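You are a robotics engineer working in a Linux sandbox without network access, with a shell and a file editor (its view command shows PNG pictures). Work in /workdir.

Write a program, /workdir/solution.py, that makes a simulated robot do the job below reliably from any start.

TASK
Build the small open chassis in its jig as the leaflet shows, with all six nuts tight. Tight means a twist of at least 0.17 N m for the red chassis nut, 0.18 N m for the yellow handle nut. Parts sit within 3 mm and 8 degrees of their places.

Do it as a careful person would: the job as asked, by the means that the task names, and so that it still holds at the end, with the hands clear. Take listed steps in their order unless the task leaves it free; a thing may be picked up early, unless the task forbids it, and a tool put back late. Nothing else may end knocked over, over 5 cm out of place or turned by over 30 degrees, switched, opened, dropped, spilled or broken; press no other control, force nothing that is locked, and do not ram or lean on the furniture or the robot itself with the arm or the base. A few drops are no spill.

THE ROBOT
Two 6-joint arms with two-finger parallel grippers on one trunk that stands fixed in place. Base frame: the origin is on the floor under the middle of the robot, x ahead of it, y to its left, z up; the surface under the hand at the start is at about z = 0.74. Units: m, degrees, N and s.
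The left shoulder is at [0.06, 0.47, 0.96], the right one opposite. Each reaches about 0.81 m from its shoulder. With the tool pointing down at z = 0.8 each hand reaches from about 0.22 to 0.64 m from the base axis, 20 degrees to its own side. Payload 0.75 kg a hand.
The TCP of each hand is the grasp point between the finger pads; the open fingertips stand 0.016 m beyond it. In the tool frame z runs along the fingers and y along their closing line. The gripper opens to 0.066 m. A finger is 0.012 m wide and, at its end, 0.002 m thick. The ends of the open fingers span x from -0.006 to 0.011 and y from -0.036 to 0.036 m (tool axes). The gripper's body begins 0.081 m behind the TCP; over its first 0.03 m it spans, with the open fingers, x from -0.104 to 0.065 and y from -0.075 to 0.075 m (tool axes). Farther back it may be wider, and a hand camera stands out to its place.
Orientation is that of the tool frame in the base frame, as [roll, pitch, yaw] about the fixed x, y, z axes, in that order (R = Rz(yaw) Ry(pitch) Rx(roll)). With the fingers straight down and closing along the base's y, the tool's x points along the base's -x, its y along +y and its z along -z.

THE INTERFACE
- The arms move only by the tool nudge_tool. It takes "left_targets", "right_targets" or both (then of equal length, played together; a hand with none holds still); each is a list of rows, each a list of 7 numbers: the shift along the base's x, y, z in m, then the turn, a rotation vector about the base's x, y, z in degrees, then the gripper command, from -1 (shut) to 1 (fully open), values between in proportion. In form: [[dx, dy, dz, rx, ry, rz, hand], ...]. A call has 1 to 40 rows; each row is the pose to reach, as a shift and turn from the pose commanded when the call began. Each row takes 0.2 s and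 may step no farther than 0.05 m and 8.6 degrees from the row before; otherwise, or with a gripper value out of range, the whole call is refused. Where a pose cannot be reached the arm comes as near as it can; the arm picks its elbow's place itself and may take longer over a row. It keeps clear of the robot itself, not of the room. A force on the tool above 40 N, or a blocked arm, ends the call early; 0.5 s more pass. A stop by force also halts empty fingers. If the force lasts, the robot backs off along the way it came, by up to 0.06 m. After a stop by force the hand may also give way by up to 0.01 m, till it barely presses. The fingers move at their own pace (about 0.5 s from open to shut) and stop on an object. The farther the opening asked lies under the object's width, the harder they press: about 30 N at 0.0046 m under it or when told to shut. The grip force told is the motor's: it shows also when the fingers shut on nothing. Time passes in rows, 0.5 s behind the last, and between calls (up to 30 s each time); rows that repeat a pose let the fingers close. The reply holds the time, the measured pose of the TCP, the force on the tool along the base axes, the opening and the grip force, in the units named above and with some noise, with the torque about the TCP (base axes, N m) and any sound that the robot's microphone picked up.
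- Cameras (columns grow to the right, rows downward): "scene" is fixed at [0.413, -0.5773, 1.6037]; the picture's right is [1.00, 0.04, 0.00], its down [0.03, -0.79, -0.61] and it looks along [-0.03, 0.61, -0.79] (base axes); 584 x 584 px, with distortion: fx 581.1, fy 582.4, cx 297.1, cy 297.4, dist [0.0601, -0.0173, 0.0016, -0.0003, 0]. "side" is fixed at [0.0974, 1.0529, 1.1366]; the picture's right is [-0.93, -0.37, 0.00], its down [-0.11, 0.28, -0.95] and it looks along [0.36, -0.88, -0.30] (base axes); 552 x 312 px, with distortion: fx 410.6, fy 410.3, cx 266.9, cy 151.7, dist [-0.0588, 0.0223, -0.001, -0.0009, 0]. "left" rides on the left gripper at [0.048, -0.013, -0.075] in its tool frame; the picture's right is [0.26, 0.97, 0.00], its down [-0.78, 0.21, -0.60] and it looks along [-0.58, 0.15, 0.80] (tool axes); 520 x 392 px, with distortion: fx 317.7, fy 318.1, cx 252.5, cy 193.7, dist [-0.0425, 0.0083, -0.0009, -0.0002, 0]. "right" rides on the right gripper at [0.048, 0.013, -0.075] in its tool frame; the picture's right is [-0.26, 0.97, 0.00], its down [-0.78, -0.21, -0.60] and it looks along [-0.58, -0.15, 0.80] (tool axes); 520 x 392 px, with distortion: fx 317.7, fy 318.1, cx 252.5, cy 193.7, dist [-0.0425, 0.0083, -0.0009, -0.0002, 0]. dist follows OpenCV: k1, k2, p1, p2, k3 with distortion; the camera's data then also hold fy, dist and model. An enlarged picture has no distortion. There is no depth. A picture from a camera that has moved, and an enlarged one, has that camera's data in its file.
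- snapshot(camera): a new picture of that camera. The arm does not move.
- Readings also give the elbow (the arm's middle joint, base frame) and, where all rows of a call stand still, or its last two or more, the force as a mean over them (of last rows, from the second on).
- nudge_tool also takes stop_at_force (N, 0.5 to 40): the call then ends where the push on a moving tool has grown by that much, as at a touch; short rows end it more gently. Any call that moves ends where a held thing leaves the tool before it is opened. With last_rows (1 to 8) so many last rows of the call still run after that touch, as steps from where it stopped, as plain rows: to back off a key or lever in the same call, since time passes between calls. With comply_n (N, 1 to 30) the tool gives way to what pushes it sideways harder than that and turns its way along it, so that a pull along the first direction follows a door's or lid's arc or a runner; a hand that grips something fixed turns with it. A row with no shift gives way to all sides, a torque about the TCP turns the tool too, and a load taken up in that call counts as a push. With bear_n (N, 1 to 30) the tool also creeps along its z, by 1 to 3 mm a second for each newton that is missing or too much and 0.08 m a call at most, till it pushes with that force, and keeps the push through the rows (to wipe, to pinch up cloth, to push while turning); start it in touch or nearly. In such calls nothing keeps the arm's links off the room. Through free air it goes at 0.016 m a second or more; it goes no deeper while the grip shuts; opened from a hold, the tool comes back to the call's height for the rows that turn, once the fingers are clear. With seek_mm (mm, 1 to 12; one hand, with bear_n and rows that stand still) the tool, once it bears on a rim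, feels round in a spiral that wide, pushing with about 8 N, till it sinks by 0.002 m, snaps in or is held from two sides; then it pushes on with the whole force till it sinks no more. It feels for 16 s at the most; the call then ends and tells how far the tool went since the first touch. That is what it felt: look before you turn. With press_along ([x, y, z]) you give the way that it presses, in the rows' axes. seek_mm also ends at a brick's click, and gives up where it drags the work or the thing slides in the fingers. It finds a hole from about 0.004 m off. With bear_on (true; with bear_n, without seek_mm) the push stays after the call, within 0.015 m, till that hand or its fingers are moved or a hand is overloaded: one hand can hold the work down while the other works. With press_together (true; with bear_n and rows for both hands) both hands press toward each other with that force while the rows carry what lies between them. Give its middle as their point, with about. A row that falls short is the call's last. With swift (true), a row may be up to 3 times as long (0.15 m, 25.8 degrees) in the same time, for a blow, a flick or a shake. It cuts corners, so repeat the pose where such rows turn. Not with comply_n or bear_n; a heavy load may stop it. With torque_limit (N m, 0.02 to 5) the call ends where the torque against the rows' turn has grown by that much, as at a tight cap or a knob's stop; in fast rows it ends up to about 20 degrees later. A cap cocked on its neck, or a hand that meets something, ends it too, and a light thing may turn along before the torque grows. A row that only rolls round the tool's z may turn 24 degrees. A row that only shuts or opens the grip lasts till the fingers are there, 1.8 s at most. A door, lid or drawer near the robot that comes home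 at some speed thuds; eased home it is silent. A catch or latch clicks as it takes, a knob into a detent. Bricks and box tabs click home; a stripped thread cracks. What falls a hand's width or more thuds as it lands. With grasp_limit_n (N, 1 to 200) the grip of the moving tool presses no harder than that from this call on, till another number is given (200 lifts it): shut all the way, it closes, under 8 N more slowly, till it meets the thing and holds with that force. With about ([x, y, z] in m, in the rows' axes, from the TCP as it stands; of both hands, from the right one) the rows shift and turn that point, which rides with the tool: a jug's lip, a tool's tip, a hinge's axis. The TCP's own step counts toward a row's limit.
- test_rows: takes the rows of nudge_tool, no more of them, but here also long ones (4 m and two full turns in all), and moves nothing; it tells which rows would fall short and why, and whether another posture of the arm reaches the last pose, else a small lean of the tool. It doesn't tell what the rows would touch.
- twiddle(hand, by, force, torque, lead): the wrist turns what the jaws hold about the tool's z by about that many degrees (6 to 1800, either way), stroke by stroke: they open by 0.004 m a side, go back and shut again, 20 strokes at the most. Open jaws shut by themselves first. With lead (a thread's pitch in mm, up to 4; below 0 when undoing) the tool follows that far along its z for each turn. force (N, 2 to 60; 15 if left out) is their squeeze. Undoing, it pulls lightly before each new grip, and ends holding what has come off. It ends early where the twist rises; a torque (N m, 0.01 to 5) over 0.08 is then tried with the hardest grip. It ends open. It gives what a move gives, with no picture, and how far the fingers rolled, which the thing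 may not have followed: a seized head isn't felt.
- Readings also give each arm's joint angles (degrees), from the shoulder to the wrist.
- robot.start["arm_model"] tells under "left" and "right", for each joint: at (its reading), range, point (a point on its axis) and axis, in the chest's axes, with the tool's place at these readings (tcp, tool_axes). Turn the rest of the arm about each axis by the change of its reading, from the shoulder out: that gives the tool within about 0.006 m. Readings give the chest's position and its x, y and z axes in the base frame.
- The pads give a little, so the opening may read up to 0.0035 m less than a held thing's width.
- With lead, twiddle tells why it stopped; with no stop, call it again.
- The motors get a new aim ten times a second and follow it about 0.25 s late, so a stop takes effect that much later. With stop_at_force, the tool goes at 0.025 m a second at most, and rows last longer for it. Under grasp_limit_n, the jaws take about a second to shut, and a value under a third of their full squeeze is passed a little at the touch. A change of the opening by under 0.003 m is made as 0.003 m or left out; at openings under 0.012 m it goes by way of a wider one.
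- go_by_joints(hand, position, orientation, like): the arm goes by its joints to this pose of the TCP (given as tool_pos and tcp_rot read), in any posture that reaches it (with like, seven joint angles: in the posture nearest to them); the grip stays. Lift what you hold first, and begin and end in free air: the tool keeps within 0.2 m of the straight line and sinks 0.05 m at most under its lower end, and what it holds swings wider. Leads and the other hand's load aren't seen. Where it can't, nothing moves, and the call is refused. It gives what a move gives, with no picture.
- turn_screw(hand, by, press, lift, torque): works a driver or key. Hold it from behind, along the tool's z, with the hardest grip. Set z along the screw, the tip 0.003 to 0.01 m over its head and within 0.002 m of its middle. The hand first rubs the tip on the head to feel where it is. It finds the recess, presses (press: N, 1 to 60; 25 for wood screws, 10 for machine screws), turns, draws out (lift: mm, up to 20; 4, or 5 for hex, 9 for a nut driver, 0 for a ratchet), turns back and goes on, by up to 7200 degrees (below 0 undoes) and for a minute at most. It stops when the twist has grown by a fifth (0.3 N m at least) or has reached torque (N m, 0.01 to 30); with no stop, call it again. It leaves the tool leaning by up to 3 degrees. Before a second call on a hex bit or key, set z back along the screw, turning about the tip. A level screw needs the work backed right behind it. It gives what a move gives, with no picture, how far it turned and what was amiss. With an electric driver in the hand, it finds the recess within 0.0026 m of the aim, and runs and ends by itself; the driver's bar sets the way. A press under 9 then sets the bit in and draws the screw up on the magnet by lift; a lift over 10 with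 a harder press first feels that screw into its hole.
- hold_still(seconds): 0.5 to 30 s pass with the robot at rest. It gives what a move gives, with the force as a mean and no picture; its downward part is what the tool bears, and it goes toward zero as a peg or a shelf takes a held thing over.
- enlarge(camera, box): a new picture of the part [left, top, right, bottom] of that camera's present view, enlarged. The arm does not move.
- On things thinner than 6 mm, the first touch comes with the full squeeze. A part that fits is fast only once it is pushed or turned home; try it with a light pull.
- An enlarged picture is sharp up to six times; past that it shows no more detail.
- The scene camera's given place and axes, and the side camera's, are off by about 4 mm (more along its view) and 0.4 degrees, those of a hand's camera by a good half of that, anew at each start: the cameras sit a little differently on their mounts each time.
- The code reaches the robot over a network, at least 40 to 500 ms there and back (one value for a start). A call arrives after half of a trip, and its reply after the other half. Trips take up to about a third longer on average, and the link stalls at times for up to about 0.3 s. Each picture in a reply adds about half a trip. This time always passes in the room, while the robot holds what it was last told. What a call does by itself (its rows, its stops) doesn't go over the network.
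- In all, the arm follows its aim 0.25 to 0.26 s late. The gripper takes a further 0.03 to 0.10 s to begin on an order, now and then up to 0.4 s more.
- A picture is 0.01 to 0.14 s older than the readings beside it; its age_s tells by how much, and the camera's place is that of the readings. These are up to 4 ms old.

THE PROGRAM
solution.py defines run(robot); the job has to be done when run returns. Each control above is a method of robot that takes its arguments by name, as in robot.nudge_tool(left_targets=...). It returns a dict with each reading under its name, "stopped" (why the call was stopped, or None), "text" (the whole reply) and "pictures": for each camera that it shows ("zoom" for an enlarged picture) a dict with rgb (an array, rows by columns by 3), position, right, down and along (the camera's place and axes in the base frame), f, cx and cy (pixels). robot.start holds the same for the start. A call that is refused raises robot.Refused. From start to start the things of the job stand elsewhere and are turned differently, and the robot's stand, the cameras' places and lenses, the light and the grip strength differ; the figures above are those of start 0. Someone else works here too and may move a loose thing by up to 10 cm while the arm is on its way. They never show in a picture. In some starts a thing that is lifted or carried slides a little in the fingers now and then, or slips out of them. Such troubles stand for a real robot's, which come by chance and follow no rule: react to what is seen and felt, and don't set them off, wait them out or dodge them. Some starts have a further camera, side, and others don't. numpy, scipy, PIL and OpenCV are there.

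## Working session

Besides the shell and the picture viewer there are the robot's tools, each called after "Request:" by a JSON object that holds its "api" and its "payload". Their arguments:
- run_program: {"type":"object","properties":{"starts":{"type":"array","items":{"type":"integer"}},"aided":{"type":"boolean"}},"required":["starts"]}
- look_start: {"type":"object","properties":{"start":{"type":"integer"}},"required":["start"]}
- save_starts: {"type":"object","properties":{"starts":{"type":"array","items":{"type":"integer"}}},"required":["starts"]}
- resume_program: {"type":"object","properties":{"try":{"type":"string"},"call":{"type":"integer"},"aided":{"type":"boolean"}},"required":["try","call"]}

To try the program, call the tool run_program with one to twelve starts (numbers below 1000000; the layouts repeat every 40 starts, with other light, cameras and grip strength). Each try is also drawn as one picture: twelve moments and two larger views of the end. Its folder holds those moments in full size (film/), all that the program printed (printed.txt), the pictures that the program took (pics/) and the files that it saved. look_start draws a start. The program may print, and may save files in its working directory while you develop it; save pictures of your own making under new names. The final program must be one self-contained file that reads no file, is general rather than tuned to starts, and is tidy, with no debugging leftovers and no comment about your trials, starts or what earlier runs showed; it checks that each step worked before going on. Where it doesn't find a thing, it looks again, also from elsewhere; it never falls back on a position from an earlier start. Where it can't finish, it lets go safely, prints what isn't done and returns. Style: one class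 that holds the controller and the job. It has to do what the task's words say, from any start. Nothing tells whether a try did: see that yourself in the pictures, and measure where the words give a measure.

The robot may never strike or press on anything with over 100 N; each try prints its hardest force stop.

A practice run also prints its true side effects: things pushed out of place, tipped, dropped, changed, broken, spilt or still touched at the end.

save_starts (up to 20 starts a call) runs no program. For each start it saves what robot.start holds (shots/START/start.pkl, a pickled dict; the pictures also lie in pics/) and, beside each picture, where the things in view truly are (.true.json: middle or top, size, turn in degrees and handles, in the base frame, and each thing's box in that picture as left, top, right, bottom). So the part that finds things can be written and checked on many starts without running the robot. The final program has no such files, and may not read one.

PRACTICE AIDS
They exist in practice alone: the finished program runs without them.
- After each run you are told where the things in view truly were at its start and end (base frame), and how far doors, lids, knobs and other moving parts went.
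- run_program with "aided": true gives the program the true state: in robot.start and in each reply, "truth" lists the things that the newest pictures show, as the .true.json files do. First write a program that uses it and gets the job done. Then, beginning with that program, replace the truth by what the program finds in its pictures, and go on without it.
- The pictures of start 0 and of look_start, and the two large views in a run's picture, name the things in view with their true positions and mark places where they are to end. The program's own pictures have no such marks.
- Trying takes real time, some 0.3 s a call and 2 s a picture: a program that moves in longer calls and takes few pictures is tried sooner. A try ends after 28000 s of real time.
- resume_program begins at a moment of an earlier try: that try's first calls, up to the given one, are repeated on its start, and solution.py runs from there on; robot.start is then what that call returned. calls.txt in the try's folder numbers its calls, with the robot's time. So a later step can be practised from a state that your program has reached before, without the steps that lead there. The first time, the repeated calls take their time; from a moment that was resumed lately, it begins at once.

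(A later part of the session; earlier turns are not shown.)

```bash
cd /workdir && cat src/d_vision2.py; grep -n "NUT_RUN\|^SEATED\|^ENTERED\|^MATCHED\|^FOUND\|PLAY =" src/*.py; sed -n 1,45p src/f1_motion.py; cat lg.sh lf.sh
```

```text
# ---------------------------------------------------------------- searching for parts

def search_maps(view, scale):
    """Sharp and blunt maps of the view's edges in eight directions, maps of its paints, and hints where to search."""
    def widened(image, size):
        size = 2 * max(1, int(round(size * scale))) + 1
        return cv2.dilate(image.astype(np.float32), cv2.getStructuringElement(cv2.MORPH_ELLIPSE, (size, size)))
    slopes = cv2.Sobel(view.smooth, -1, 1, 0), cv2.Sobel(view.smooth, -1, 0, 1)
    edges = np.array([edge_strength(view.smooth, slopes, k * np.pi / 8) for k in range(8)])
    paints = np.array([paint_match(paint, view.smooth) for paint in PAINTS], np.float32)
    hints = [widened(paint, 3 * MM) > 0.5 for paint in paints]
    busy = cv2.GaussianBlur(edges.max(0), (0, 0), 8 * MM * scale)
    hints[ANY] = busy > 0.07 + np.percentile(busy, 15)
    return Record(sharp=np.array([cv2.GaussianBlur(e, (0, 0), 0.4 * MM * scale) for e in edges]), paints=paints, hints=hints,
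                  blunt=np.array([cv2.GaussianBlur(widened(e, MM), (0, 0), 0.7 * MM * scale) for e in edges]))


def boundless(view):
    """The same view as if its picture had no border."""
    return Record(eye=view.eye, f=view.f, centre=view.centre + 5000, rgb=np.broadcast_to(0, (10000, 10000)))


def template_scores(view, edges, paints, body, shifts):
    """How well the body's edges and paints fit maps of the view, for each shift of it."""
    scale = view.f * MM / norm(view.eye.pose[:3, 3] - body.pose[:3, 3])
    samples = visible_samples(boundless(view), body, world_solids([body]), scale * len(body.shape.point) / 200)
    height, width = view.rgb.shape[:2]
    local = apply(inverse(view.eye.pose) @ body.pose, samples.local).T.astype(np.float32)
    x, y, z = local[:, None] + (shifts @ view.eye.pose[:3, :3]).T.astype(np.float32)[..., None]
    u, v = (a / z * np.float32(view.f) + np.float32(centre + 0.5) for a, centre in zip((x, y), view.centre))
    inside = (u > 8) & (u < width - 8) & (v > 8) & (v < height - 8)
    index = np.where(inside, v.astype(np.int32) * width + u.astype(np.int32), 8 * width + 8)
    sector = np.round(np.arctan2(samples.normal[:, 1], samples.normal[:, 0]) / np.pi * 8).astype(int) % 8
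    inward = np.round(-samples.normal * min(2.5 * scale, 7)).astype(int) @ [1, width]
    paint = paints.take(index + (samples.paint * height * width + inward))
    fits = edges.take(index + sector * height * width) * (0.1 + 0.9 * paint) * inside
    return fits @ samples.weight / (samples.weight.sum() + 2)


def level_grid(xs, ys):
    x, y = np.meshgrid(xs, ys)
    return np.c_[x.ravel(), y.ravel(), np.zeros(x.size)]


def yaw_step(part):
    """The turn about its core that moves a part's far end by a millimetre."""
    return MM / norm((apply(part.pose, part.shape.cloud) - core_of(part))[:, :2]).max()


def snap(view, maps, part, span, swing):
    """Shifts a part by up to span and turns it till its end has moved by up to swing, to where it fits the view best."""
    steps, centre, options = np.arange(-span, span + MM / 2, MM), pose(core_of(part)), []
    shifts = level_grid(steps, steps)
    for yaw in np.arange(-swing, swing + MM / 2, 1.5 * MM) / MM * yaw_step(part):
        turned = centre @ pose(rotation=rot_z(yaw)) @ inverse(centre) @ part.pose
        scores = template_scores(view, maps.sharp, maps.paints, new_body(part.kind, turned), shifts)
        options.append((scores.max(), pose(shifts[scores.argmax()]) @ turned))
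    part.pose = max(options, key=lambda option: option[0])[1]


def search(view, maps, name, rest, spots, solids, count):
    """The likeliest poses of a part that lies in a resting pose with its core over one of the spots."""
    cores = spots + apply(rest.pose, KINDS[name].core)
    pixels = project(view, cores)[0]
    keep = np.nonzero(in_picture(view, pixels, 4))[0]
    keep = keep[maps.hints[KINDS[name].paint][tuple(pixels[keep, ::-1].astype(int).T)]]
    spots = spots[keep[~hidden(cores[keep], view.eye.pose[:3, 3], solids)]]
    yaws = np.arange(0, 2 * np.pi / rest.turns, 3.5 * yaw_step(new_body(name, rest.pose)))
    scores, tiles = np.zeros((len(spots), len(yaws))), np.floor(spots[:, :2] / 0.11) @ [1, 100]
    for tile in np.unique(tiles):
        middle = spots[tiles == tile].mean(0)
        for k, yaw in enumerate(yaws):
            body = new_body(name, pose(middle, rot_z(yaw)) @ rest.pose)
            scores[tiles == tile, k] = template_scores(view, maps.blunt, maps.paints, body, spots[tiles == tile] - middle)
    found, best = [], scores.max(1)
    while len(found) < count and best.max(initial=0) > 0.33:
        k = best.argmax()
        found.append(new_body(name, pose(spots[k], rot_z(yaws[scores[k].argmax()])) @ rest.pose))
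        snap(view, maps, found[-1], 12 * MM, 10.5 * MM)
        best[norm(spots - spots[k]) < 0.018] = 0
    return found


def sureness(part):
    """A fitted part's match, which counts for less where little of it was seen."""
    return part.match * part.seen / (part.seen + 20)


def agreement(views, part, others, doubt=2 * MM):
    """How well a part matches in all the views that should show it, each of which may be a little off."""
    seen, weight = 0.0, 10.0
    for view in views:
        if in_picture(view, project(view, box_corners(part))[0]).any():
            twin = new_body(part.kind, part.pose)
            sets = fit_edges([view], [twin], [(twin, part.pose, on_table(doubt, 1.5 * DEG))], others, doubt)
            seen, weight = seen + twin.seen, weight + sum(samples.weight.sum() for samples in sets)
    return seen / weight


src/f1_motion.py:5:FOUND, MATCHED, ENTERED, SEATED = 0.55, 0.42, 1.6 * MM, 2.3 * MM
src/f1_motion.py:7:NUT_GRIP, NUT_RUN, PITCH, FLAT = 10.5 * MM, 8 * MM, 1 * MM, 45 * DEG
src/f2b_survey.py:53:            if (norm(off[:2, 3]) < 4.5 * MM and -SEATED < off[2, 3] < (NUT_RUN + MM if kind.nut else SEATED)
src/f4_handling.py:264:        self.push_home(arm, raised(seat, NUT_RUN - 1.5 * MM) if kind.nut else self.home_for(part.kind, nominal))
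src/f4_handling.py:265:        self.release(arm, raised(seat, NUT_RUN - 2 * MM) if kind.nut else seat)
# ---------------------------------------------------------------- the job

STAND, TABLE, CRUISE, STAND_OFF = new_body("stand", pose()), 0.74, 0.125, pose(-EZ * 0.06)
OPEN_PLAY, RELEASE_PLAY, LEAST_ROOM, RELAY_COST, TRIES_PER_GRASP = 6 * MM, 3 * MM, 1.5 * MM, 3.0, 3
FOUND, MATCHED, ENTERED, SEATED = 0.55, 0.42, 1.6 * MM, 2.3 * MM
PROBES = [np.zeros(3)] * 2 + [rot_z(angle * DEG) @ EX * MM for angle in (270, 150, 30, 210, 330, 90)]
NUT_GRIP, NUT_RUN, PITCH, FLAT = 10.5 * MM, 8 * MM, 1 * MM, 45 * DEG
RUNNING_GRIP, BEARING, FELT_TWIST, AMPLE_TWIST = 12, np.eye(6)[1] * 0.55 * DEG, 0.12, 0.28
ERROR_SIZES = np.r_[[0.05] * 6, [8 * MM] * 3, [0.4 * DEG] * 3, [0.5 * DEG] * 3, [3 * DEG] * 3]


class ChassisBuilder:
    """Holds what is known of arms, cameras and parts, and does the leaflet's steps with it.
    A step that does not work out raises RuntimeError; the builder then takes stock and goes on."""

    def __init__(self, robot):
        self.robot = robot
        self.lenses = {name: Record(f=picture["f"], centre=np.array([picture["cx"], picture["cy"]]), rgb=picture["rgb"])
                       for name, picture in robot.start["pictures"].items()}
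        self.eyes = {name: Record(pose=camera_pose(picture), doubt=in_space(5 * MM, 0.45 * DEG))
                     for name, picture in robot.start["pictures"].items() if name not in HANDS}
        self.arms = {hand: self.new_arm(hand, robot.start) for hand in HANDS}
        self.jig, self.leaflet, self.parts, self.refuted, self.grasp_costs = None, None, [], [], {}
        self.prepared, self.upset, self.focus, self.inspected = False, False, None, set()
        self.read(robot.start)

    @staticmethod
    def new_arm(hand, start):
        model = start["arm_model"][hand]
        chest = pose(start["chest position"], np.array(start["chest axes"]).T)
        tool = chest @ pose(model["tcp"], Rotation.from_matrix(np.array(model["tool_axes"]).T).as_matrix())
        shoulder = pose(apply(chest, model["point"][1]))
        signs = np.array([-1, 1, 1, -1, 1, -1]) if model["axis"][0][2] < 0 else np.ones(6)
        mount = inverse(tool) @ camera_pose(start["pictures"][hand])
        return Record(hand=hand, shoulder=shoulder, base=shoulder, signs=signs, given_mount=mount, mount=mount, mount_match=0.3,
                      errors=np.zeros(len(ERROR_SIZES)), sightings=[], aim=None, commanded=None, sure=False,
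                      way=np.ones(6), extra=np.zeros((6, 2)), grip=1.0, held=None, grasp=None, carry=None, parking=None)

    # ------------------------------------------------------------ readings and where the tools truly are

    def call(self, name, **arguments):
        reply = getattr(self.robot, name)(**arguments)
        self.read(reply)
        if reply["stopped"]:
            for arm in self.arms.values():
#!/bin/bash
# lg.sh run from to : compact log
awk -v a=${2:-0} -v b=${3:-99999} '$1>=a && $1<=b' runs/$1/log.txt | grep -v "DUMP\|travel\|  fit[0-9]\|TEXT.*allow a turn" | sed 's/  */ /g' | cut -c1-${4:-150}
#!/bin/bash
awk -v a=${2:-0} -v b=${3:-99999} '$1>=a && $1<=b' runs/$1/log.txt | grep -v "DUMP\|travel\|TEXT.*allow a turn" | sed 's/  */ /g; s/ sd \[[^]]*\]//; s/ eyes \(\[[^]]*\]\).*/ \1/; s/^ *[0-9]* [0-9]*s //' | cut -c1-${4:-130}
```

```bash
cd /workdir && grep -n "Setback\|setback" runs/043_start{247,250,253,256,275}/printed.txt | cut -c1-200 | head -50; ls runs/043_start275 | grep state | sort -t_ -k2 -n | tr '\n' ' ' | cut -c1-2500; cat src/f2_seeing.py | sed -n 1,60p
```

```text
state_43_157.5_60.pkl state_56_186.2_60.pkl state_82_219.2_60.pkl state_96_255.8_-52.pkl state_125_294.2_-38.pkl state_142_334.9_60.pkl state_171_373.2_60.pkl state_187_412.8_-22.pkl state_219_454.5_-42.pkl state_223_466.9_60.pkl state_236_497.2_-38.pkl state_281_557.9_-33.pkl state_289_574.4_-29.pkl state_295_597.4_-28.pkl state_307_618.4_-37.pkl state_339_660.5_-47.pkl state_343_673.1_60.pkl state_356_700.9_-9.pkl state_358_704.4_-9.pkl state_365_730.7_-8.pkl state_377_753.4_-17.pkl state_385_768.0_-58.pkl state_404_812.2_60.pkl state_415_867.2_-64.pkl state_432_908.7_60.pkl state_443_966.3_-65.pkl state_462_1009.2_60.pkl state_510_1071.2_60.pkl state_525_1107.7_-9.pkl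 state_539_1145.3_-46.pkl state_549_1170.8_60.pkl state_564_1209.3_-54.pkl state_615_1290.1_-44.pkl state_617_1295.6_-44.pkl state_647_1334.6_-44.pkl state_651_1347.0_60.pkl state_664_1374.7_60.pkl state_692_1409.0_60.pkl state_946_1920.1_60.pkl state_959_1945.4_60.pkl state_967_1960.4_60.pkl state_983_2000.7_-60.pkl state_1049_2130.3_-33.pkl state_1054_2139.7_-36.pkl state_1066_2159.5_-32.pkl state_1108_2207.3_-29.pkl state_1260_2487.3_-34.pkl state_1284_2730.4_-2.pkl state_1431_3014.3_-32.pkl state_1444_3040.1_-51.pkl state_1447_3045.5_-51.pkl state_1450_3051.9_-51.pkl state_1504_3156.1_-53.pkl state_1507_3162.9_-53.pkl state_1578_3304.1_-59.pkl state_1581_3313.2_-59.pkl state_1597_3358.4_-32.pkl state_1601_3377.0_60.pkl state_1603_3383.1_60.pkl state_1611_3403.8_60.pkl state_1620_3452.7_-62.pkl state_1624_3458.6_-66.pkl state_1628_3488.1_-67.pkl state_1632_3498.4_-30.pkl state_1648_3605.2_-18.pkl state_1655_3618.5_-66.pkl state_1661_3630.4_-67.pkl state_1669_3644.7_-69.pkl state_1675_3679.6_-66.pkl 
    # ------------------------------------------------------------ seeing

    def other(self, arm):
        return self.arms[HANDS[arm.hand == "left"]]

    def arm_bodies(self, arm, q=None, gap=None):
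        """The gripper, its camera, the forearm and the upper arm."""
        upper, fore, tool = (arm.base @ frame for frame in links(self.bent(arm.errors, arm.q if q is None else q)))
        shapes = draw_gripper(round((arm.gap if gap is None else gap) / MM)), CAMERA_SHAPES[arm.hand], *LINK_SHAPES
        return [Record(shape=shape, pose=frame, blur=2 * MM) for shape, frame in zip(shapes, (tool, tool, fore, upper))]

    def screens(self):
        """The robot, as far as it can hide things."""
        return [STAND] + [body for arm in self.arms.values() for body in self.arm_bodies(arm)]

    def eye_of(self, camera):
        if camera in self.eyes:
            return self.eyes[camera]
        arm = self.arms[camera]
        return Record(pose=arm.tool @ arm.mount, q=arm.q, doubt=in_space(1.5 * MM, 0.25 * DEG))

    def window(self, camera, eye, points, margin):
        """The box of a camera's picture that holds the points with a margin round them, or None."""
        lens = self.lenses[camera]
        size = np.array(lens.rgb.shape[1::-1])
        pixels, depth = project(Record(eye=eye, f=lens.f, centre=lens.centre), points)
        room = (margin * lens.f / depth)[:, None]
        low, high = np.maximum((pixels - room).min(0), 0), np.minimum((pixels + room).max(0), size)
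        if (high - low).min() < 8:
            return None
        span = np.ceil(size * np.clip(((high - low) / size).max(), 1 / 6, 1))
        corner = np.clip((low + high - span) / 2, 0, size - span).round()
        return [int(v) for v in (*corner, *(corner + span))]

    def look(self, camera, points=None, margin=0.01, eye=None):
        """A new view from a camera, enlarged to the points if there are any."""
        eye = eye or self.eye_of(camera)
        whole = [0, 0, *self.lenses[camera].rgb.shape[1::-1]]
        box = whole if points is None else self.window(camera, eye, np.reshape(points, (-1, 3)), margin) or whole
        picture = next(iter(self.robot.enlarge(camera=camera, box=box)["pictures"].values()))
        if camera in self.arms:
            arm = self.arms[camera]
            tool = inverse(arm.shoulder) @ camera_pose(picture) @ inverse(arm.given_mount)
            arm.q = arm.q + np.linalg.lstsq(np.vstack([jacobian(arm.q), 0.02 * np.eye(6)]),
                                            np.r_[difference(tool, forward(arm.q)), np.zeros(6)], rcond=None)[0]
            self.update_tool(arm)
            eye.pose, eye.q = arm.tool @ arm.mount, arm.q
        return make_view(picture, eye, self.screens())

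    def find_jig(self, camera):
        """Looks for the wooden plate; its pose then is the frame that all else is measured in."""
        xs, ys = np.arange(0.2, 0.8, 0.004), np.arange(-0.45, 0.55, 0.004)
        image, valid = plan_view(self.look(camera), TABLE + JIG_TOP * MM, xs, ys)
        wood = (paint_match(WOOD, image) * valid).astype(np.float32)
        score = cv2.boxFilter(wood, -1, (61, 43)) * 2.4 - cv2.boxFilter(wood, -1, (73, 55)) * 1.6
        i, j = np.unravel_index(score.argmax(), score.shape)
        guess = pose([xs[i], ys[j], TABLE])
        view = self.look(camera, box_corners(new_body("jig", guess)), 0.03)
        tries = [new_body("jig", guess @ pose(shift, rot_z(yaw * DEG)))
                 for yaw in (0, -8, 8) for shift in level_grid((-0.02, 0, 0.02), (-0.02, 0, 0.02))]
```

```bash
cd /workdir && for s in 247 250 253 256 275; do echo == $s; grep -i "setback" runs/043_start$s/log.txt | cut -c1-160 | head -12; done; ./lf.sh 043_start275 967 1070 150 | head -90; cat expbase.py | head -70
```

```text
== 247
 168   356s SETBACK RuntimeError('stopped in row 5 (right hand): the held thing left the tool; the commanded pose is now the measured one') < build:2297 next_st
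 190   414s SETBACK RuntimeError('stopped in row 4 (right hand): the held thing left the tool; the commanded pose is now the measured one') < build:2297 next_st
 348   654s SETBACK RuntimeError('the long rail has not stayed in its place') < build:2297 next_step:2438 next_step:2262 deliver:2401 deliver:1977 insert:2007
 850  1465s SETBACK RuntimeError('the red nut has not come tight') < build:2297 next_step:2438 next_step:2264 tighten:2421 tighten:2192
 884  1515s SETBACK RuntimeError('the red nut has not come tight') < build:2297 next_step:2438 next_step:2264 tighten:2421 tighten:2192
== 250
 363   718s SETBACK RuntimeError('the cross rail does not go down onto its seat') < build:2297 next_step:2438 next_step:2262 deliver:2401 deliver:1977 insert:20
1810  3656s SETBACK RuntimeError('the yellow nut has not come tight') < build:2297 next_step:2438 next_step:2264 tighten:2421 tighten:2192
1993  4037s SETBACK RuntimeError('the yellow nut has not come tight') < build:2297 next_step:2438 next_step:2264 tighten:2421 tighten:2192
== 253
1245  2459s SETBACK RuntimeError('stopped in row 18 (right hand): the held thing left the tool; the commanded pose is now the measured one') < build:2297 next_s
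1633  3145s SETBACK RuntimeError('the upright does not go down onto its seat') < build:2297 next_step:2438 next_step:2262 deliver:2401 deliver:1977 insert:2002 
1849  3478s SETBACK RuntimeError("the hand's camera does not see the yellow nut") < build:2297 next_step:2438 next_step:2272 pick:2399 pick:1923 locate:1842
2477  4704s SETBACK RuntimeError('the yellow nut has not come tight') < build:2297 next_step:2438 next_step:2264 tighten:2421 tighten:2192
== 256
 271   561s SETBACK RuntimeError('the long rail has not stayed in its place') < build:2297 next_step:2438 next_step:2262 deliver:2401 deliver:1977 insert:2007
 846  1718s SETBACK RuntimeError('stopped in row 6 (left hand): the held thing left the tool; the commanded pose is now the measured one') < build:2297 next_ste
1820  3768s SETBACK RuntimeError('the yellow nut has not come tight') < build:2297 next_step:2438 next_step:2264 tighten:2421 tighten:2192
== 275
 288   572s SETBACK RuntimeError("the hand's camera does not see the long rail") < build:2297 next_step:2438 next_step:2272 pick:2399 pick:1923 locate:1842
 357   703s SETBACK RuntimeError('stopped in row 4 (left hand): the held thing left the tool; the commanded pose is now the measured one') < build:2297 next_ste
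 403   811s SETBACK RuntimeError('the cross rail has left the right hand') < build:2297 next_step:2438 next_step:2272 pick:2399 pick:1931 rise:1204 follow:1136 
 431   907s SETBACK RuntimeError('stopped in row 4 (right hand): the held thing left the tool; the commanded pose is now the measured one') < build:2297 next_st
 614  1288s SETBACK RuntimeError('the cross rail does not go down onto its seat') < build:2297 next_step:2438 next_step:2262 deliver:2401 deliver:1977 insert:20
1048  2128s SETBACK RuntimeError('the red nut has not stayed in its place') < build:2297 next_step:2438 next_step:2262 deliver:2401 deliver:1977 insert:2007
1259  2485s SETBACK RuntimeError('the red nut has not come tight') < build:2297 next_step:2438 next_step:2264 tighten:2421 tighten:2192
1443  3039s SETBACK RuntimeError('stopped in row 3 (left hand): the force on the tool passed its limit at 40 N (the readings are from after the stop); the comma
1446  3044s SETBACK RuntimeError('stopped in row 5 (left hand): the force on the tool passed its limit at 40 N (the readings are from after the stop); the comma
1503  3155s SETBACK RuntimeError('stopped in row 9 (left hand): the force on the tool passed its limit at 40 N (the readings are from after the stop); the comma
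1577  3303s SETBACK RuntimeError('stopped in row 5 (left hand): the force on the tool passed its limit at 45 N (the readings are from after the stop); the comma
1600  3376s SETBACK RuntimeError('the right hand is held up on its way') < build:2297 next_step:2438 next_step:2262 deliver:2401 deliver:1975 put_down:1982 trav
PLAN red left cost 0.3 w 24.0 tip [0.0 0.0 6.9] lean 10 from [-149.4 -40.1 -0.0 0.0 0.0 -15.2] to [60.0 90.0 62.6 0.0 0.0 0.0] 0.0s
fit87 red m=0.61 n=108 d [-0.3 0.2 0.0 0.0 0.0 0.9] [0.61]
settle 1 q3 78 [1.5 -1.8 5.7 -0.5 -0.4 -0.1]
picked gap 22.1 sq 33.1 tips in part [0.7 -0.7 8.8]
fit88 red m=0.69 n=88 d [-1.9 1.0 1.9 -0.5 1.1 -0.0] [0.66, 0.52]
measured red [0.1 0.1 27.5 -0.6 0.7 0.0] F [2.3 -0.8 4.4] gap 22.1
settle 2 q3 53 [1.4 -0.7 5.2 -0.4 0.8 -0.0]
fit89 red m=0.69 n=87 d [0.1 0.2 0.8 -0.1 -0.2 0.1] [0.67, 0.53]
measured red [2.0 -0.4 18.7 -0.5 0.6 0.1] F [-0.6 0.5 -6.5] gap 22.1
settle 2 q3 53 [1.3 -0.5 6.3 -0.4 0.7 0.0]
fit90 red m=0.69 n=87 d [-0.0 0.3 -0.2 0.2 0.3 -0.1] [0.67, 0.47]
measured red [1.5 -0.0 15.7 -0.0 1.2 0.0] F [-9.6 7.2 6.1] gap 22.1
fit91 red m=0.68 n=86 d [0.1 -0.1 0.6 -0.1 0.4 0.1] [0.68, 0.45]
measured red [1.9 -0.8 23.1 -0.2 1.8 -0.0] F [3.4 -3.2 -6.8] gap 22.1
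settle 2 q3 54 [1.0 -0.5 3.8 -0.6 1.0 0.2]
fit92 red m=0.69 n=86 d [0.0 0.2 -0.4 0.1 -0.1 0.1] [0.68, 0.46]
measured red [2.0 0.0 16.4 -0.6 0.8 0.3] F [6.0 -3.2 -5.7] gap 22.1
settle 11 q3 54 [0.8 -0.5 4.7 -0.2 0.7 0.2]
fit93 red m=0.69 n=86 d [0.2 -0.2 -0.3 0.5 0.4 -0.1] [0.67, 0.46]
measured red [1.9 -0.2 15.5 0.3 1.1 0.2] F [-10.8 7.6 4.9] gap 22.1
wriggled
fit94 red m=0.68 n=84 d [-0.2 1.0 -0.8 1.9 1.4 0.3] [0.64, 0.49]
measured red [0.9 -0.6 8.8 1.6 1.2 0.0] F [7.7 -4.9 -4.4] gap 21.4
fit95 red m=0.69 n=83 d [-0.1 0.0 0.3 1.1 1.3 0.0] [0.64, 0.5]
measured red [0.1 -0.5 2.3 0.9 1.2 0.1] F [13.0 -10.1 -0.9] gap 21.4
wriggled
fit96 red m=0.66 n=82 d [-0.5 0.4 0.5 1.4 0.9 0.2] [0.65, 0.52]
measured red [-0.2 -0.1 2.6 1.1 0.8 0.1] F [0.3 -0.4 7.8] gap 21.4
wriggled
fit97 red m=0.68 n=85 d [-0.5 0.8 -0.3 2.3 2.0 0.2] [0.64, 0.51]
measured red [0.6 -0.6 2.5 2.0 1.7 0.8] F [2.9 -1.8 13.5] gap 21.4
wriggled
fit98 red m=0.70 n=88 d [0.1 1.0 -0.5 3.0 2.1 0.3] [0.65, 0.52]
measured red [1.2 -1.0 2.2 2.4 1.8 0.9] F [-11.2 7.8 9.8] gap 21.4
wriggled
fit99 red m=0.72 n=90 d [-0.3 0.8 0.2 2.5 2.1 0.1] [0.66, 0.5]
measured red [0.8 -0.8 2.0 2.2 1.7 0.3] F [-14.6 10.3 8.6] gap 21.4
fit100 red m=0.65 n=116 d [-0.7 2.0 3.9 -1.2 1.1 -0.7] [0.6, 0.46]
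measured red [-0.7 2.0 9.9 -1.2 1.1 -0.8] F [13.2 -8.7 -4.3] gap 30.3
SETBACK RuntimeError('the red nut has not stayed in its place') < build:2297 next_step:2438 next_step:2262 deliver:2401 deliver:1977 insert:2007
SURVEY [543.7 125.6 808.6] missing {} 1s
carrier[-91.1 -292.4 -0.0 0.0] handle[-3.7 -178.2 -0.0 0.0] red[-30.0 -424.8 -0.0 0.0] red[-31.5 -305.9 -0.0 0.0] yellow[-148.5 -340.0 -0.0 0.0] uprig
PLAN red left cost 1.1 w 24.0 tip [0.0 0.0 8.1] lean 25 from [59.8 92.2 72.4 -1.4 0.9 -15.7] to [60.0 90.0 62.6 0.0 0.0 0.0] 0.0s
fit101 red m=0.61 n=109 d [0.7 -1.9 -0.0 0.0 0.0 -1.6] [0.58]
settle 1 q3 76 [1.1 0.4 5.3 -0.0 -0.0 0.3]
picked gap 21.1 sq 33.4 tips in part [-0.7 0.7 9.7]
fit102 red m=0.74 n=89 d [0.2 -0.9 -1.5 6.1 1.2 0.1] [0.35, 0.25]
measured red [-0.3 -1.0 20.6 6.3 0.9 0.3] F [1.0 -1.4 2.8] gap 21.1
import traceback, copy
def f1(v): return '['+' '.join('%.1f'%x for x in np.ravel(v))+']'
class Stop(Exception): pass
class X(ChassisBuilder):
    ncall=0; told=[]; nfit=0; save=True; now=0; nset=0; truth=[]; until=None; MAXSET=8; recheck=False; TMAX=4700; checked=[]
    def say(s,*a): log(f'{s.ncall:4d} {s.now:5.0f}s',*a)
    def read(s,r):
        super().read(r); s.now=r['time_s']
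        for h,a in s.arms.items(): a.force=np.array(r[h+'_force']); a.squeeze=r[h+'_finger_force']
        if s.save:
            with open('replies.pkl','ab') as f: pickle.dump((s.ncall,{k:v for k,v in r.items() if k not in('pictures','truth','arm_model')}),f)
        if s.ncall and r['stopped']: s.say('STOPPED',r['stopped'][:300])
        new=[l[:200] for l in r.get('text','').split('\n') if not l.startswith(('left_','right_','time_s','chest','moved','held still')) and (l[:14] not in s.told or 'ound' in l or 'heard' in l)]
        if new and s.ncall: s.say('TEXT',new); s.told=s.told+[l[:14] for l in new]
    def call(s,name,**a):
        if s.now>s.TMAX: raise Stop()
        s.ncall+=1; return super().call(name,**a)
    def look(s,*a,**k):
        s.ncall+=1; return super().look(*a,**k)
    def rel(s,p,ref=None):
        ref=s.jig.pose if ref is None else ref
        return f1(difference(p,ref)*U6)
    def fit(s,views,movers,start=3*MM):
        b=[m.pose for m,_ in movers]; e=[v.eye.pose for v in views]; t=time.process_time()
        sets=super().fit(views,movers,start); s.nfit+=1
        if movers:
            m=movers[0][0]
            s.say(f'    fit{s.nfit} {m.kind} m={m.match:.2f} n={m.seen:.0f} d',s.rel(m.pose,b[0]),'sd',f1(np.sqrt(np.diag(m.covariance))*U6),'eyes',[round(float(v.eye.match),2) for v in views],s.rel(views[0].eye.pose,e[0]),f'{time.process_time()-t:.1f}s')
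        if s.save: tile([overlay(v,sets) for v in views],3,f'fit{s.nfit:03d}.jpg')
        return sets
    def measure(s,a,part,goal,thorough=False):
        s.flush()
        r=super().measure(a,part,goal,thorough)
        d=difference(part.pose,goal); d[5]=wrap(yaw_of(part.pose)-yaw_of(goal),2*np.pi/KINDS[part.kind].turns)
        d[3:5]=(goal[:3,:3]@np.cross(EZ,goal[:3,:3].T@part.pose[:3,2]))[:2]
        s.say('   measured',part.kind,f1(d*U6),'F',f1(a.force),'gap %.1f'%(a.gap*1e3)); return r
    def settle(s,a,f,g,*x,**k):
        n=s.ncall; super().settle(a,f,g,*x,**k); s.say('    settle',s.ncall-n,'q3 %.0f'%(a.q[2]/DEG),s.rel(a.tool@f,g))
    def travel(s,a,goal,gap=None):
        t=time.process_time(); super().travel(a,goal,gap); s.say('  travel',a.hand,f1(goal/DEG),f1((a.q-goal)/DEG),f'{time.process_time()-t:.1f}s')
    def plan(s,name):
        t=time.process_time(); c=super().plan(name)
        s.say('PLAN',name,c.arm.hand,'cost %.1f'%c.cost,'w',c.width*1e3,'tip',f1(apply(c.grasp,FINGERTIP)*1e3),'lean %.0f'%(np.arccos(-c.grasp[2,2])/DEG),'from',s.rel(c.source.where),'to',s.rel(c.target.where),'relay' if c.target.place is None else '',f'{time.process_time()-t:.1f}s'); return c
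    def pick(s,c):
        super().pick(c); s.say(' picked gap %.1f'%(c.arm.gap*1e3),'sq',c.arm.squeeze,'tips in part',f1(apply(inverse(c.arm.grasp),FINGERTIP)*1e3))
    def deliver(s,a):
        p=a.held; super().deliver(a); s.say('DELIVERED',p.kind,s.rel(p.pose),p.place is not None)
    def best_strokes(s,n):
        b=super().best_strokes(n); s.say('STROKES',b.arm.hand,'lean %.0f'%(b.lean/DEG),round(b.start/DEG),round(b.span/DEG)); return b
    felt=[]
    def flush(s):
        if s.felt: s.say('     felt',' '.join(s.felt)); s.felt=[]
    def swing(s,st,c,a,b,**k):
        z=apply(st.arm.tool,EZ*13*MM)[2]; t=super().swing(st,c,a,b,**k); z1=apply(st.arm.tool,EZ*13*MM)[2]
        if b>a: s.felt=s.felt+['%.1f/%.0f'%(st.arm.gap*1e3,t*100)+('(%.0f%+.1f)'%((z-c[2]-NUT_GRIP)*1e3,(z1-z)*1e3) if st.arm.grip<-0.99 else '')]
        if b<a and len(s.felt)>3 and s.pulling: s.flush()
        return t
    def let_go(s,st):
        z=apply(st.arm.tool,PAD)[2]; super().let_go(st); s.felt=s.felt+['o%.0f'%((apply(st.arm.tool,PAD)[2]-z)*1e3)]
    pulling=False
    def pull_tight(s,st,n):
        s.flush(); s.pulling=True
        try: r=super().pull_tight(st,n)
        finally: s.pulling=False; s.flush()
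        s.say('   PULLED',r); return r
    def tighten(s,n):
        super().tighten(n); s.say('TIGHT',n.kind,s.rel(n.pose))
    def survey(s,focus=None):
        t=time.process_time(); super().survey(focus)
        s.say('SURVEY',None if focus is None else f1(focus*1e3),'missing',{n:s.missing(n) for n in KINDS if s.missing(n)},f'{time.process_time()-t:.0f}s')
```

```bash
cd /workdir && ls shots | sort -n | tr '\n' ' '; echo; for d in shots/*; do ls $d/pics | grep -c "side.png"; done | sort | uniq -c; ls runs | sed 's/.*start//' | sort -nu | tr '\n' ' '
```

```text
0 1 2 3 4 5 6 7 8 9 10 11 12 13 14 15 16 17 18 19 20 21 22 23 24 25 26 27 28 29 30 31 
     32 1
0 1 2 3 4 5 6 7 9 12 13 14 15 17 19 20 21 22 23 24 25 26 27 28 29 30 31 32 33 34 35 36 37 38 39 43 46 50 54 56 58 60 61 62 63 64 65 66 67 68 69 70 71 81 84 87 88 89 91 93 100 101 102 120 122 125 126 129 132 134 135 137 138 139 160 161 162 165 166 167 170 172 174 177 178 179 208 211 216 218 241 244 247 250 253 256 275 279 
```

Request:
{"api": "save_starts", "payload": {"starts": [1003,5011,10007,50021,100003,250027,500009,750013,900001,999983]}}

```text
shots/1003: start.pkl, pics/000_scene.true.json, pics/000_right.true.json, pics/000_left.true.json, pics/000_side.true.json
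shots/5011: start.pkl, pics/000_scene.true.json, pics/000_right.true.json, pics/000_left.true.json, pics/000_side.true.json
shots/10007: start.pkl, pics/000_scene.true.json, pics/000_right.true.json, pics/000_left.true.json, pics/000_side.true.json
shots/50021: start.pkl, pics/000_scene.true.json, pics/000_right.true.json, pics/000_left.true.json, pics/000_side.true.json
shots/100003: start.pkl, pics/000_scene.true.json, pics/000_right.true.json, pics/000_left.true.json, pics/000_side.true.json
shots/250027: start.pkl, pics/000_scene.true.json, pics/000_right.true.json, pics/000_left.true.json, pics/000_side.true.json
shots/500009: start.pkl, pics/000_scene.true.json, pics/000_right.true.json, pics/000_left.true.json, pics/000_side.true.json
shots/750013: start.pkl, pics/000_scene.true.json, pics/000_right.true.json, pics/000_left.true.json, pics/000_side.true.json
shots/900001: start.pkl, pics/000_scene.true.json, pics/000_right.true.json, pics/000_left.true.json, pics/000_side.true.json
shots/999983: start.pkl, pics/000_scene.true.json, pics/000_right.true.json, pics/000_left.true.json, pics/000_side.true.json
```

```bash
cd /workdir && sed -n 70,140p expbase.py; cat e19.py; cat dev.py; cat build.py; sed -n 60,133p src/f2_seeing.py
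```

```text
        s.say('SURVEY',None if focus is None else f1(focus*1e3),'missing',{n:s.missing(n) for n in KINDS if s.missing(n)},f'{time.process_time()-t:.0f}s')
        s.say('   ',' '.join(f"{p.kind}{'*' if p.place is not None else ''}{f1(np.r_[difference(p.pose,s.jig.pose)[:3]*1e3,tilt_of(p.pose)/DEG])}" for p in s.parts))
    def report(s,e):
        tb=traceback.extract_tb(e.__traceback__)
        s.say('SETBACK',repr(e)[:300],'<',' '.join(f'{f.name}:{f.lineno}' for f in tb[1:] if f.name not in('call','read'))); s.nset+=1
        print(f'{s.ncall} {s.now:.0f}s',str(e)[:150])
        if s.nset>s.MAXSET: raise Stop()
    def next_step(s):
        s.dump()
        for k in ('red','yellow'):
            if s.recheck and k not in s.checked and not s.open_places(k) and all(p.tight for p in s.placed(k)):
                s.checked=s.checked+[k]; s.say('RECHECK',k)
                for p in sorted(s.placed(k),key=lambda p:s.remoteness(p.place))[-2 if k=='red' else -1:]: p.tight=False; p.tries=[]
        if s.until and not s.open_places(s.until) and all(p.tight for p in s.placed() if KINDS[p.kind].nut): raise Stop()
        return super().next_step()
    def take_stock(s):
        s.dump(); super().take_stock()
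    def dump(s):
        try: s.call('hold_still',seconds=0.5)
        except RuntimeError as e: s.say('dump',e)
        d={k:v for k,v in s.__dict__.items() if k not in('robot','nset','until','MAXSET')}
        for a in s.arms.values():
            if a.carry:
                for st in (a.carry.source,a.carry.target): st.scene=st.tools=st.reach=st.known=None
        for l in s.lenses.values(): l.rgb=l.rgb[...,:0]
        with open(f'state_{s.ncall}_{s.now:.1f}_{s.arms["left"].q[0]/DEG:.0f}.pkl','wb') as f:
            p=pickle.Pickler(f); ids={id(v):('shape',k) for k,v in SHAPES.items()}
            ids.update({id(pl):('place',n,k) for n,kind in KINDS.items() for k,pl in enumerate(kind.places)})
            p.persistent_id=lambda o: ids.get(id(o)); p.dump(d)
        s.say('DUMP')
    @classmethod
    def load(cls,robot,path):
        s=cls.__new__(cls); u=pickle.Unpickler(open(path,'rb'))
        u.persistent_load=lambda k: SHAPES[k[1]] if k[0]=='shape' else KINDS[k[1]].places[k[2]]
        s.__dict__.update(u.load()); s.robot=robot
        s.inspected=getattr(s,"inspected",{n for n in KINDS if not s.open_places(n)})
        s.refuted=getattr(s,"refuted",[])
        return s
    @classmethod
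    def open(cls,robot):
        t=robot.start['time_s']
        if t<1: return cls(robot)
        c=sorted(glob.glob('/workdir/runs/*/state_*_*_*.pkl'),key=lambda f:abs(float(f.split('_')[-2])-t))
        best=None
        for f in c[:6]:
            s=cls.load(robot,f); q=[a.q for a in s.arms.values()]; ChassisBuilder.read(s,robot.start)
            e=max(np.abs(a.q-b).max() for a,b in zip(s.arms.values(),q))/DEG+abs(float(f.split('_')[-2])-t)
            if best is None or e<best[0]: best=(e,s,f)
        log('RESUMED',best[2],best[0]); return best[1]
def go(robot,cls=None,**k):
    s=(cls or X).open(robot); s.__dict__.update(k)
    try: s.build()
    except Stop: print('stopped early')
    except Exception: log(traceback.format_exc()); print(traceback.format_exc()[-600:])
    s.say('END cpu %.0f'%time.process_time()); print('end',s.ncall,s.now,len(s.placed()),sum(p.tight for p in s.placed()))
def _meeting(s,g):
    m=ChassisBuilder.meeting(s,g); s.say('MEETING',m and ('%.1f'%m.cost,f1(m.source.posture/DEG),f1(s.joints_to(m.arm,m.take)/DEG),f1(apply(m.grasp,FINGERTIP)*1e3))); return m
def _sight_part(s,a,part,doubt):
    t=a.tool; ChassisBuilder.sight_part(s,a,part,doubt); s.say('  sighted',s.rel(a.tool,t))
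def _close_in(s,a,tool,tol):
    n,t=s.ncall,a.tool
    try: ChassisBuilder.close_in(s,a,tool,tol)
    finally:
        if s.ncall>n: s.felt=s.felt+[f'C{s.ncall-n}'+f1((t-tool)[:3,3]*1e3).replace(' ',',')]
X.meeting,X.sight_part,X.close_in=_meeting,_sight_part,_close_in
def _inspect(s,name):
    g=globals(); old=g['agreement']; out=[]
    def spy(*a,**k): r=old(*a,**k); out.append('%.2f'%r); return r
    g['agreement']=spy
    try: ChassisBuilder.inspect(s,name)
    finally: g['agreement']=old; s.say('INSPECT',name,len(s.eyes),*out)
class NoSide(X):
    def __init__(s,robot):
        super().__init__(robot); s.eyes.pop('side',None); s.lenses.pop('side',None)
def run(robot):
    go(robot,NoSide,MAXSET=20,TMAX=6500)
import pickle,glob,sys,time
sys.path.insert(0,'/workdir')
exec(compile(''.join(open(f).read() for f in sorted(glob.glob('/workdir/src/*.py'))),'/workdir/joined.py','exec'))
open('/workdir/joined.py','w').write(''.join(open(f).read() for f in sorted(glob.glob('/workdir/src/*.py'))))
exec(open('/workdir/devtools.py').read())
#!/usr/bin/env python3
"""build.py [extra files]: joins src/*.py and the extras into solution.py"""
import glob,sys
parts=[open(f).read() for f in sorted(glob.glob('/workdir/src/*.py'))]
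out=sys.argv[1:] and sys.argv[1].startswith('-o') and sys.argv.pop(1)[2:] or 'solution.py'
parts+=['\n\n'+open(f).read() for f in sys.argv[1:]]
open('/workdir/'+out,'w').write(''.join(parts))
                 for yaw in (0, -8, 8) for shift in level_grid((-0.02, 0, 0.02), (-0.02, 0, 0.02))]
        for jig in tries:
            fit_edges([view], [jig], [(jig, jig.pose, on_table(0.02, 0.2))], start=8 * MM)
        return max(tries, key=lambda jig: jig.match)

    def find_leaflet(self):
        """Fits the leaflet, which leans behind the jig and must not be touched."""
        views = [self.look(camera) for camera in self.eyes]
        shifts = level_grid((0.11, 0.13), np.linspace(-0.08, 0.08, 11))
        tries = [new_body("leaflet", self.jig.pose @ pose(shift)) for shift in shifts]
        for leaflet in tries:
            fit_edges(views, [leaflet], [(leaflet, leaflet.pose, on_table(0.015, 1 * DEG))], start=8 * MM)
        self.leaflet = max(tries, key=lambda leaflet: leaflet.match)

    def calibrate_mount(self, arm):
        """Finds how the hand's camera truly sits, from the fingers' edges."""
        view, fingers = self.look(arm.hand), Record(shape=draw_gripper(round(arm.gap / MM, 1)), pose=np.eye(4))
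        for shift in itertools.product((0, -4 * MM, 4 * MM), repeat=3):
            view.eye, view.screens = Record(pose=pose(shift) @ arm.given_mount), []
            fit_edges([view], [fingers], [(view.eye, arm.given_mount, in_space(2.5 * MM, 0.15 * DEG))], start=2 * MM)
            if fingers.match > arm.mount_match:
                arm.mount, arm.mount_match = view.eye.pose, fingers.match

    def viewing_tool(self, arm, spot, distance, yaw, lean):
        """The tool pose whose camera sees a spot from a distance, a little above the middle of its picture."""
        turn = tool_turn(yaw, lean)
        return pose(spot - turn @ apply(arm.mount, unit(np.array([0, -0.2, 1])) * distance), turn)

    def sight_jig(self, arm, doubt):
        """Measures the hand's camera against the jig and learns the arm's errors from it."""
        view = self.look(arm.hand, box_corners(self.jig), doubt + 0.01)
        eye, expected = view.eye, view.eye.pose
        if doubt > 0.01:
            aim_roughly(view, self.jig, doubt)
        fit_edges([view], [self.jig], [(eye, expected, in_space(0.02, 0.1))], start=6 * MM)
        if eye.match > MATCHED:
            self.learn_sighting(arm, eye)

    def viewpoints(self, arm, spot, distances):
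        """Postures, high and clear of the furniture, from which the hand's camera sees a spot; steep views first."""
        heading, scene, postures = np.arctan2(*(spot - arm.base[:3, 3])[1::-1]), obstacles(self.furniture()), []
        for lean, yaw, distance in itertools.product(range(-20, 46, 10), (0, -20, 20, -40, 40, -60, 60), distances):
            q = self.joints_to(arm, self.viewing_tool(arm, spot, distance, heading + yaw * DEG, lean * DEG))
            if (leeway(q) > 8 * DEG and q[2] < 145 * DEG and self.lowest(arm, q) > 0.15
                    and clearance(self.moving_bodies(arm, q), scene, 0.05) > 0.04):
                postures.append(q)
        return np.array(postures)

    def calibrate_arm(self, arm):
        """Sights the jig from five postures that are as unlike as can be."""
        postures = self.viewpoints(arm, self.jig.pose[:3, 3], (0.25, 0.3, 0.36))
        apart = -norm(postures - postures.mean(0))
        for count in range(9):
            q = postures[apart.argmax()]
            apart = np.minimum(apart, norm(postures - q)) if count else norm(postures - q)
            if self.route(arm, q):
                self.travel(arm, q)
                if arm.mount_match < 0.6:
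                    self.calibrate_mount(arm)
                self.sight_jig(arm, 0.04 if len(arm.sightings) < 2 else 8 * MM)
            if len(arm.sightings) >= 5:
                return
        raise RuntimeError(f"the {arm.hand} hand's camera does not find the jig")

    def calibrate_eyes(self):
        """Measures the fixed cameras against the jig; a further one that does not show it well is left unused."""
        for camera, eye in self.eyes.items():
            view = self.look(camera, box_corners(self.jig), 0.03)
            if camera != "scene":
                aim_roughly(view, self.jig, 0.02)
            self.fit([view], [], 4 * MM)
            eye.doubt = eye.covariance + in_space(0.3 * MM, 0.02 * DEG)
        self.eyes = {camera: eye for camera, eye in self.eyes.items() if camera == "scene" or eye.match > 0.5}
```

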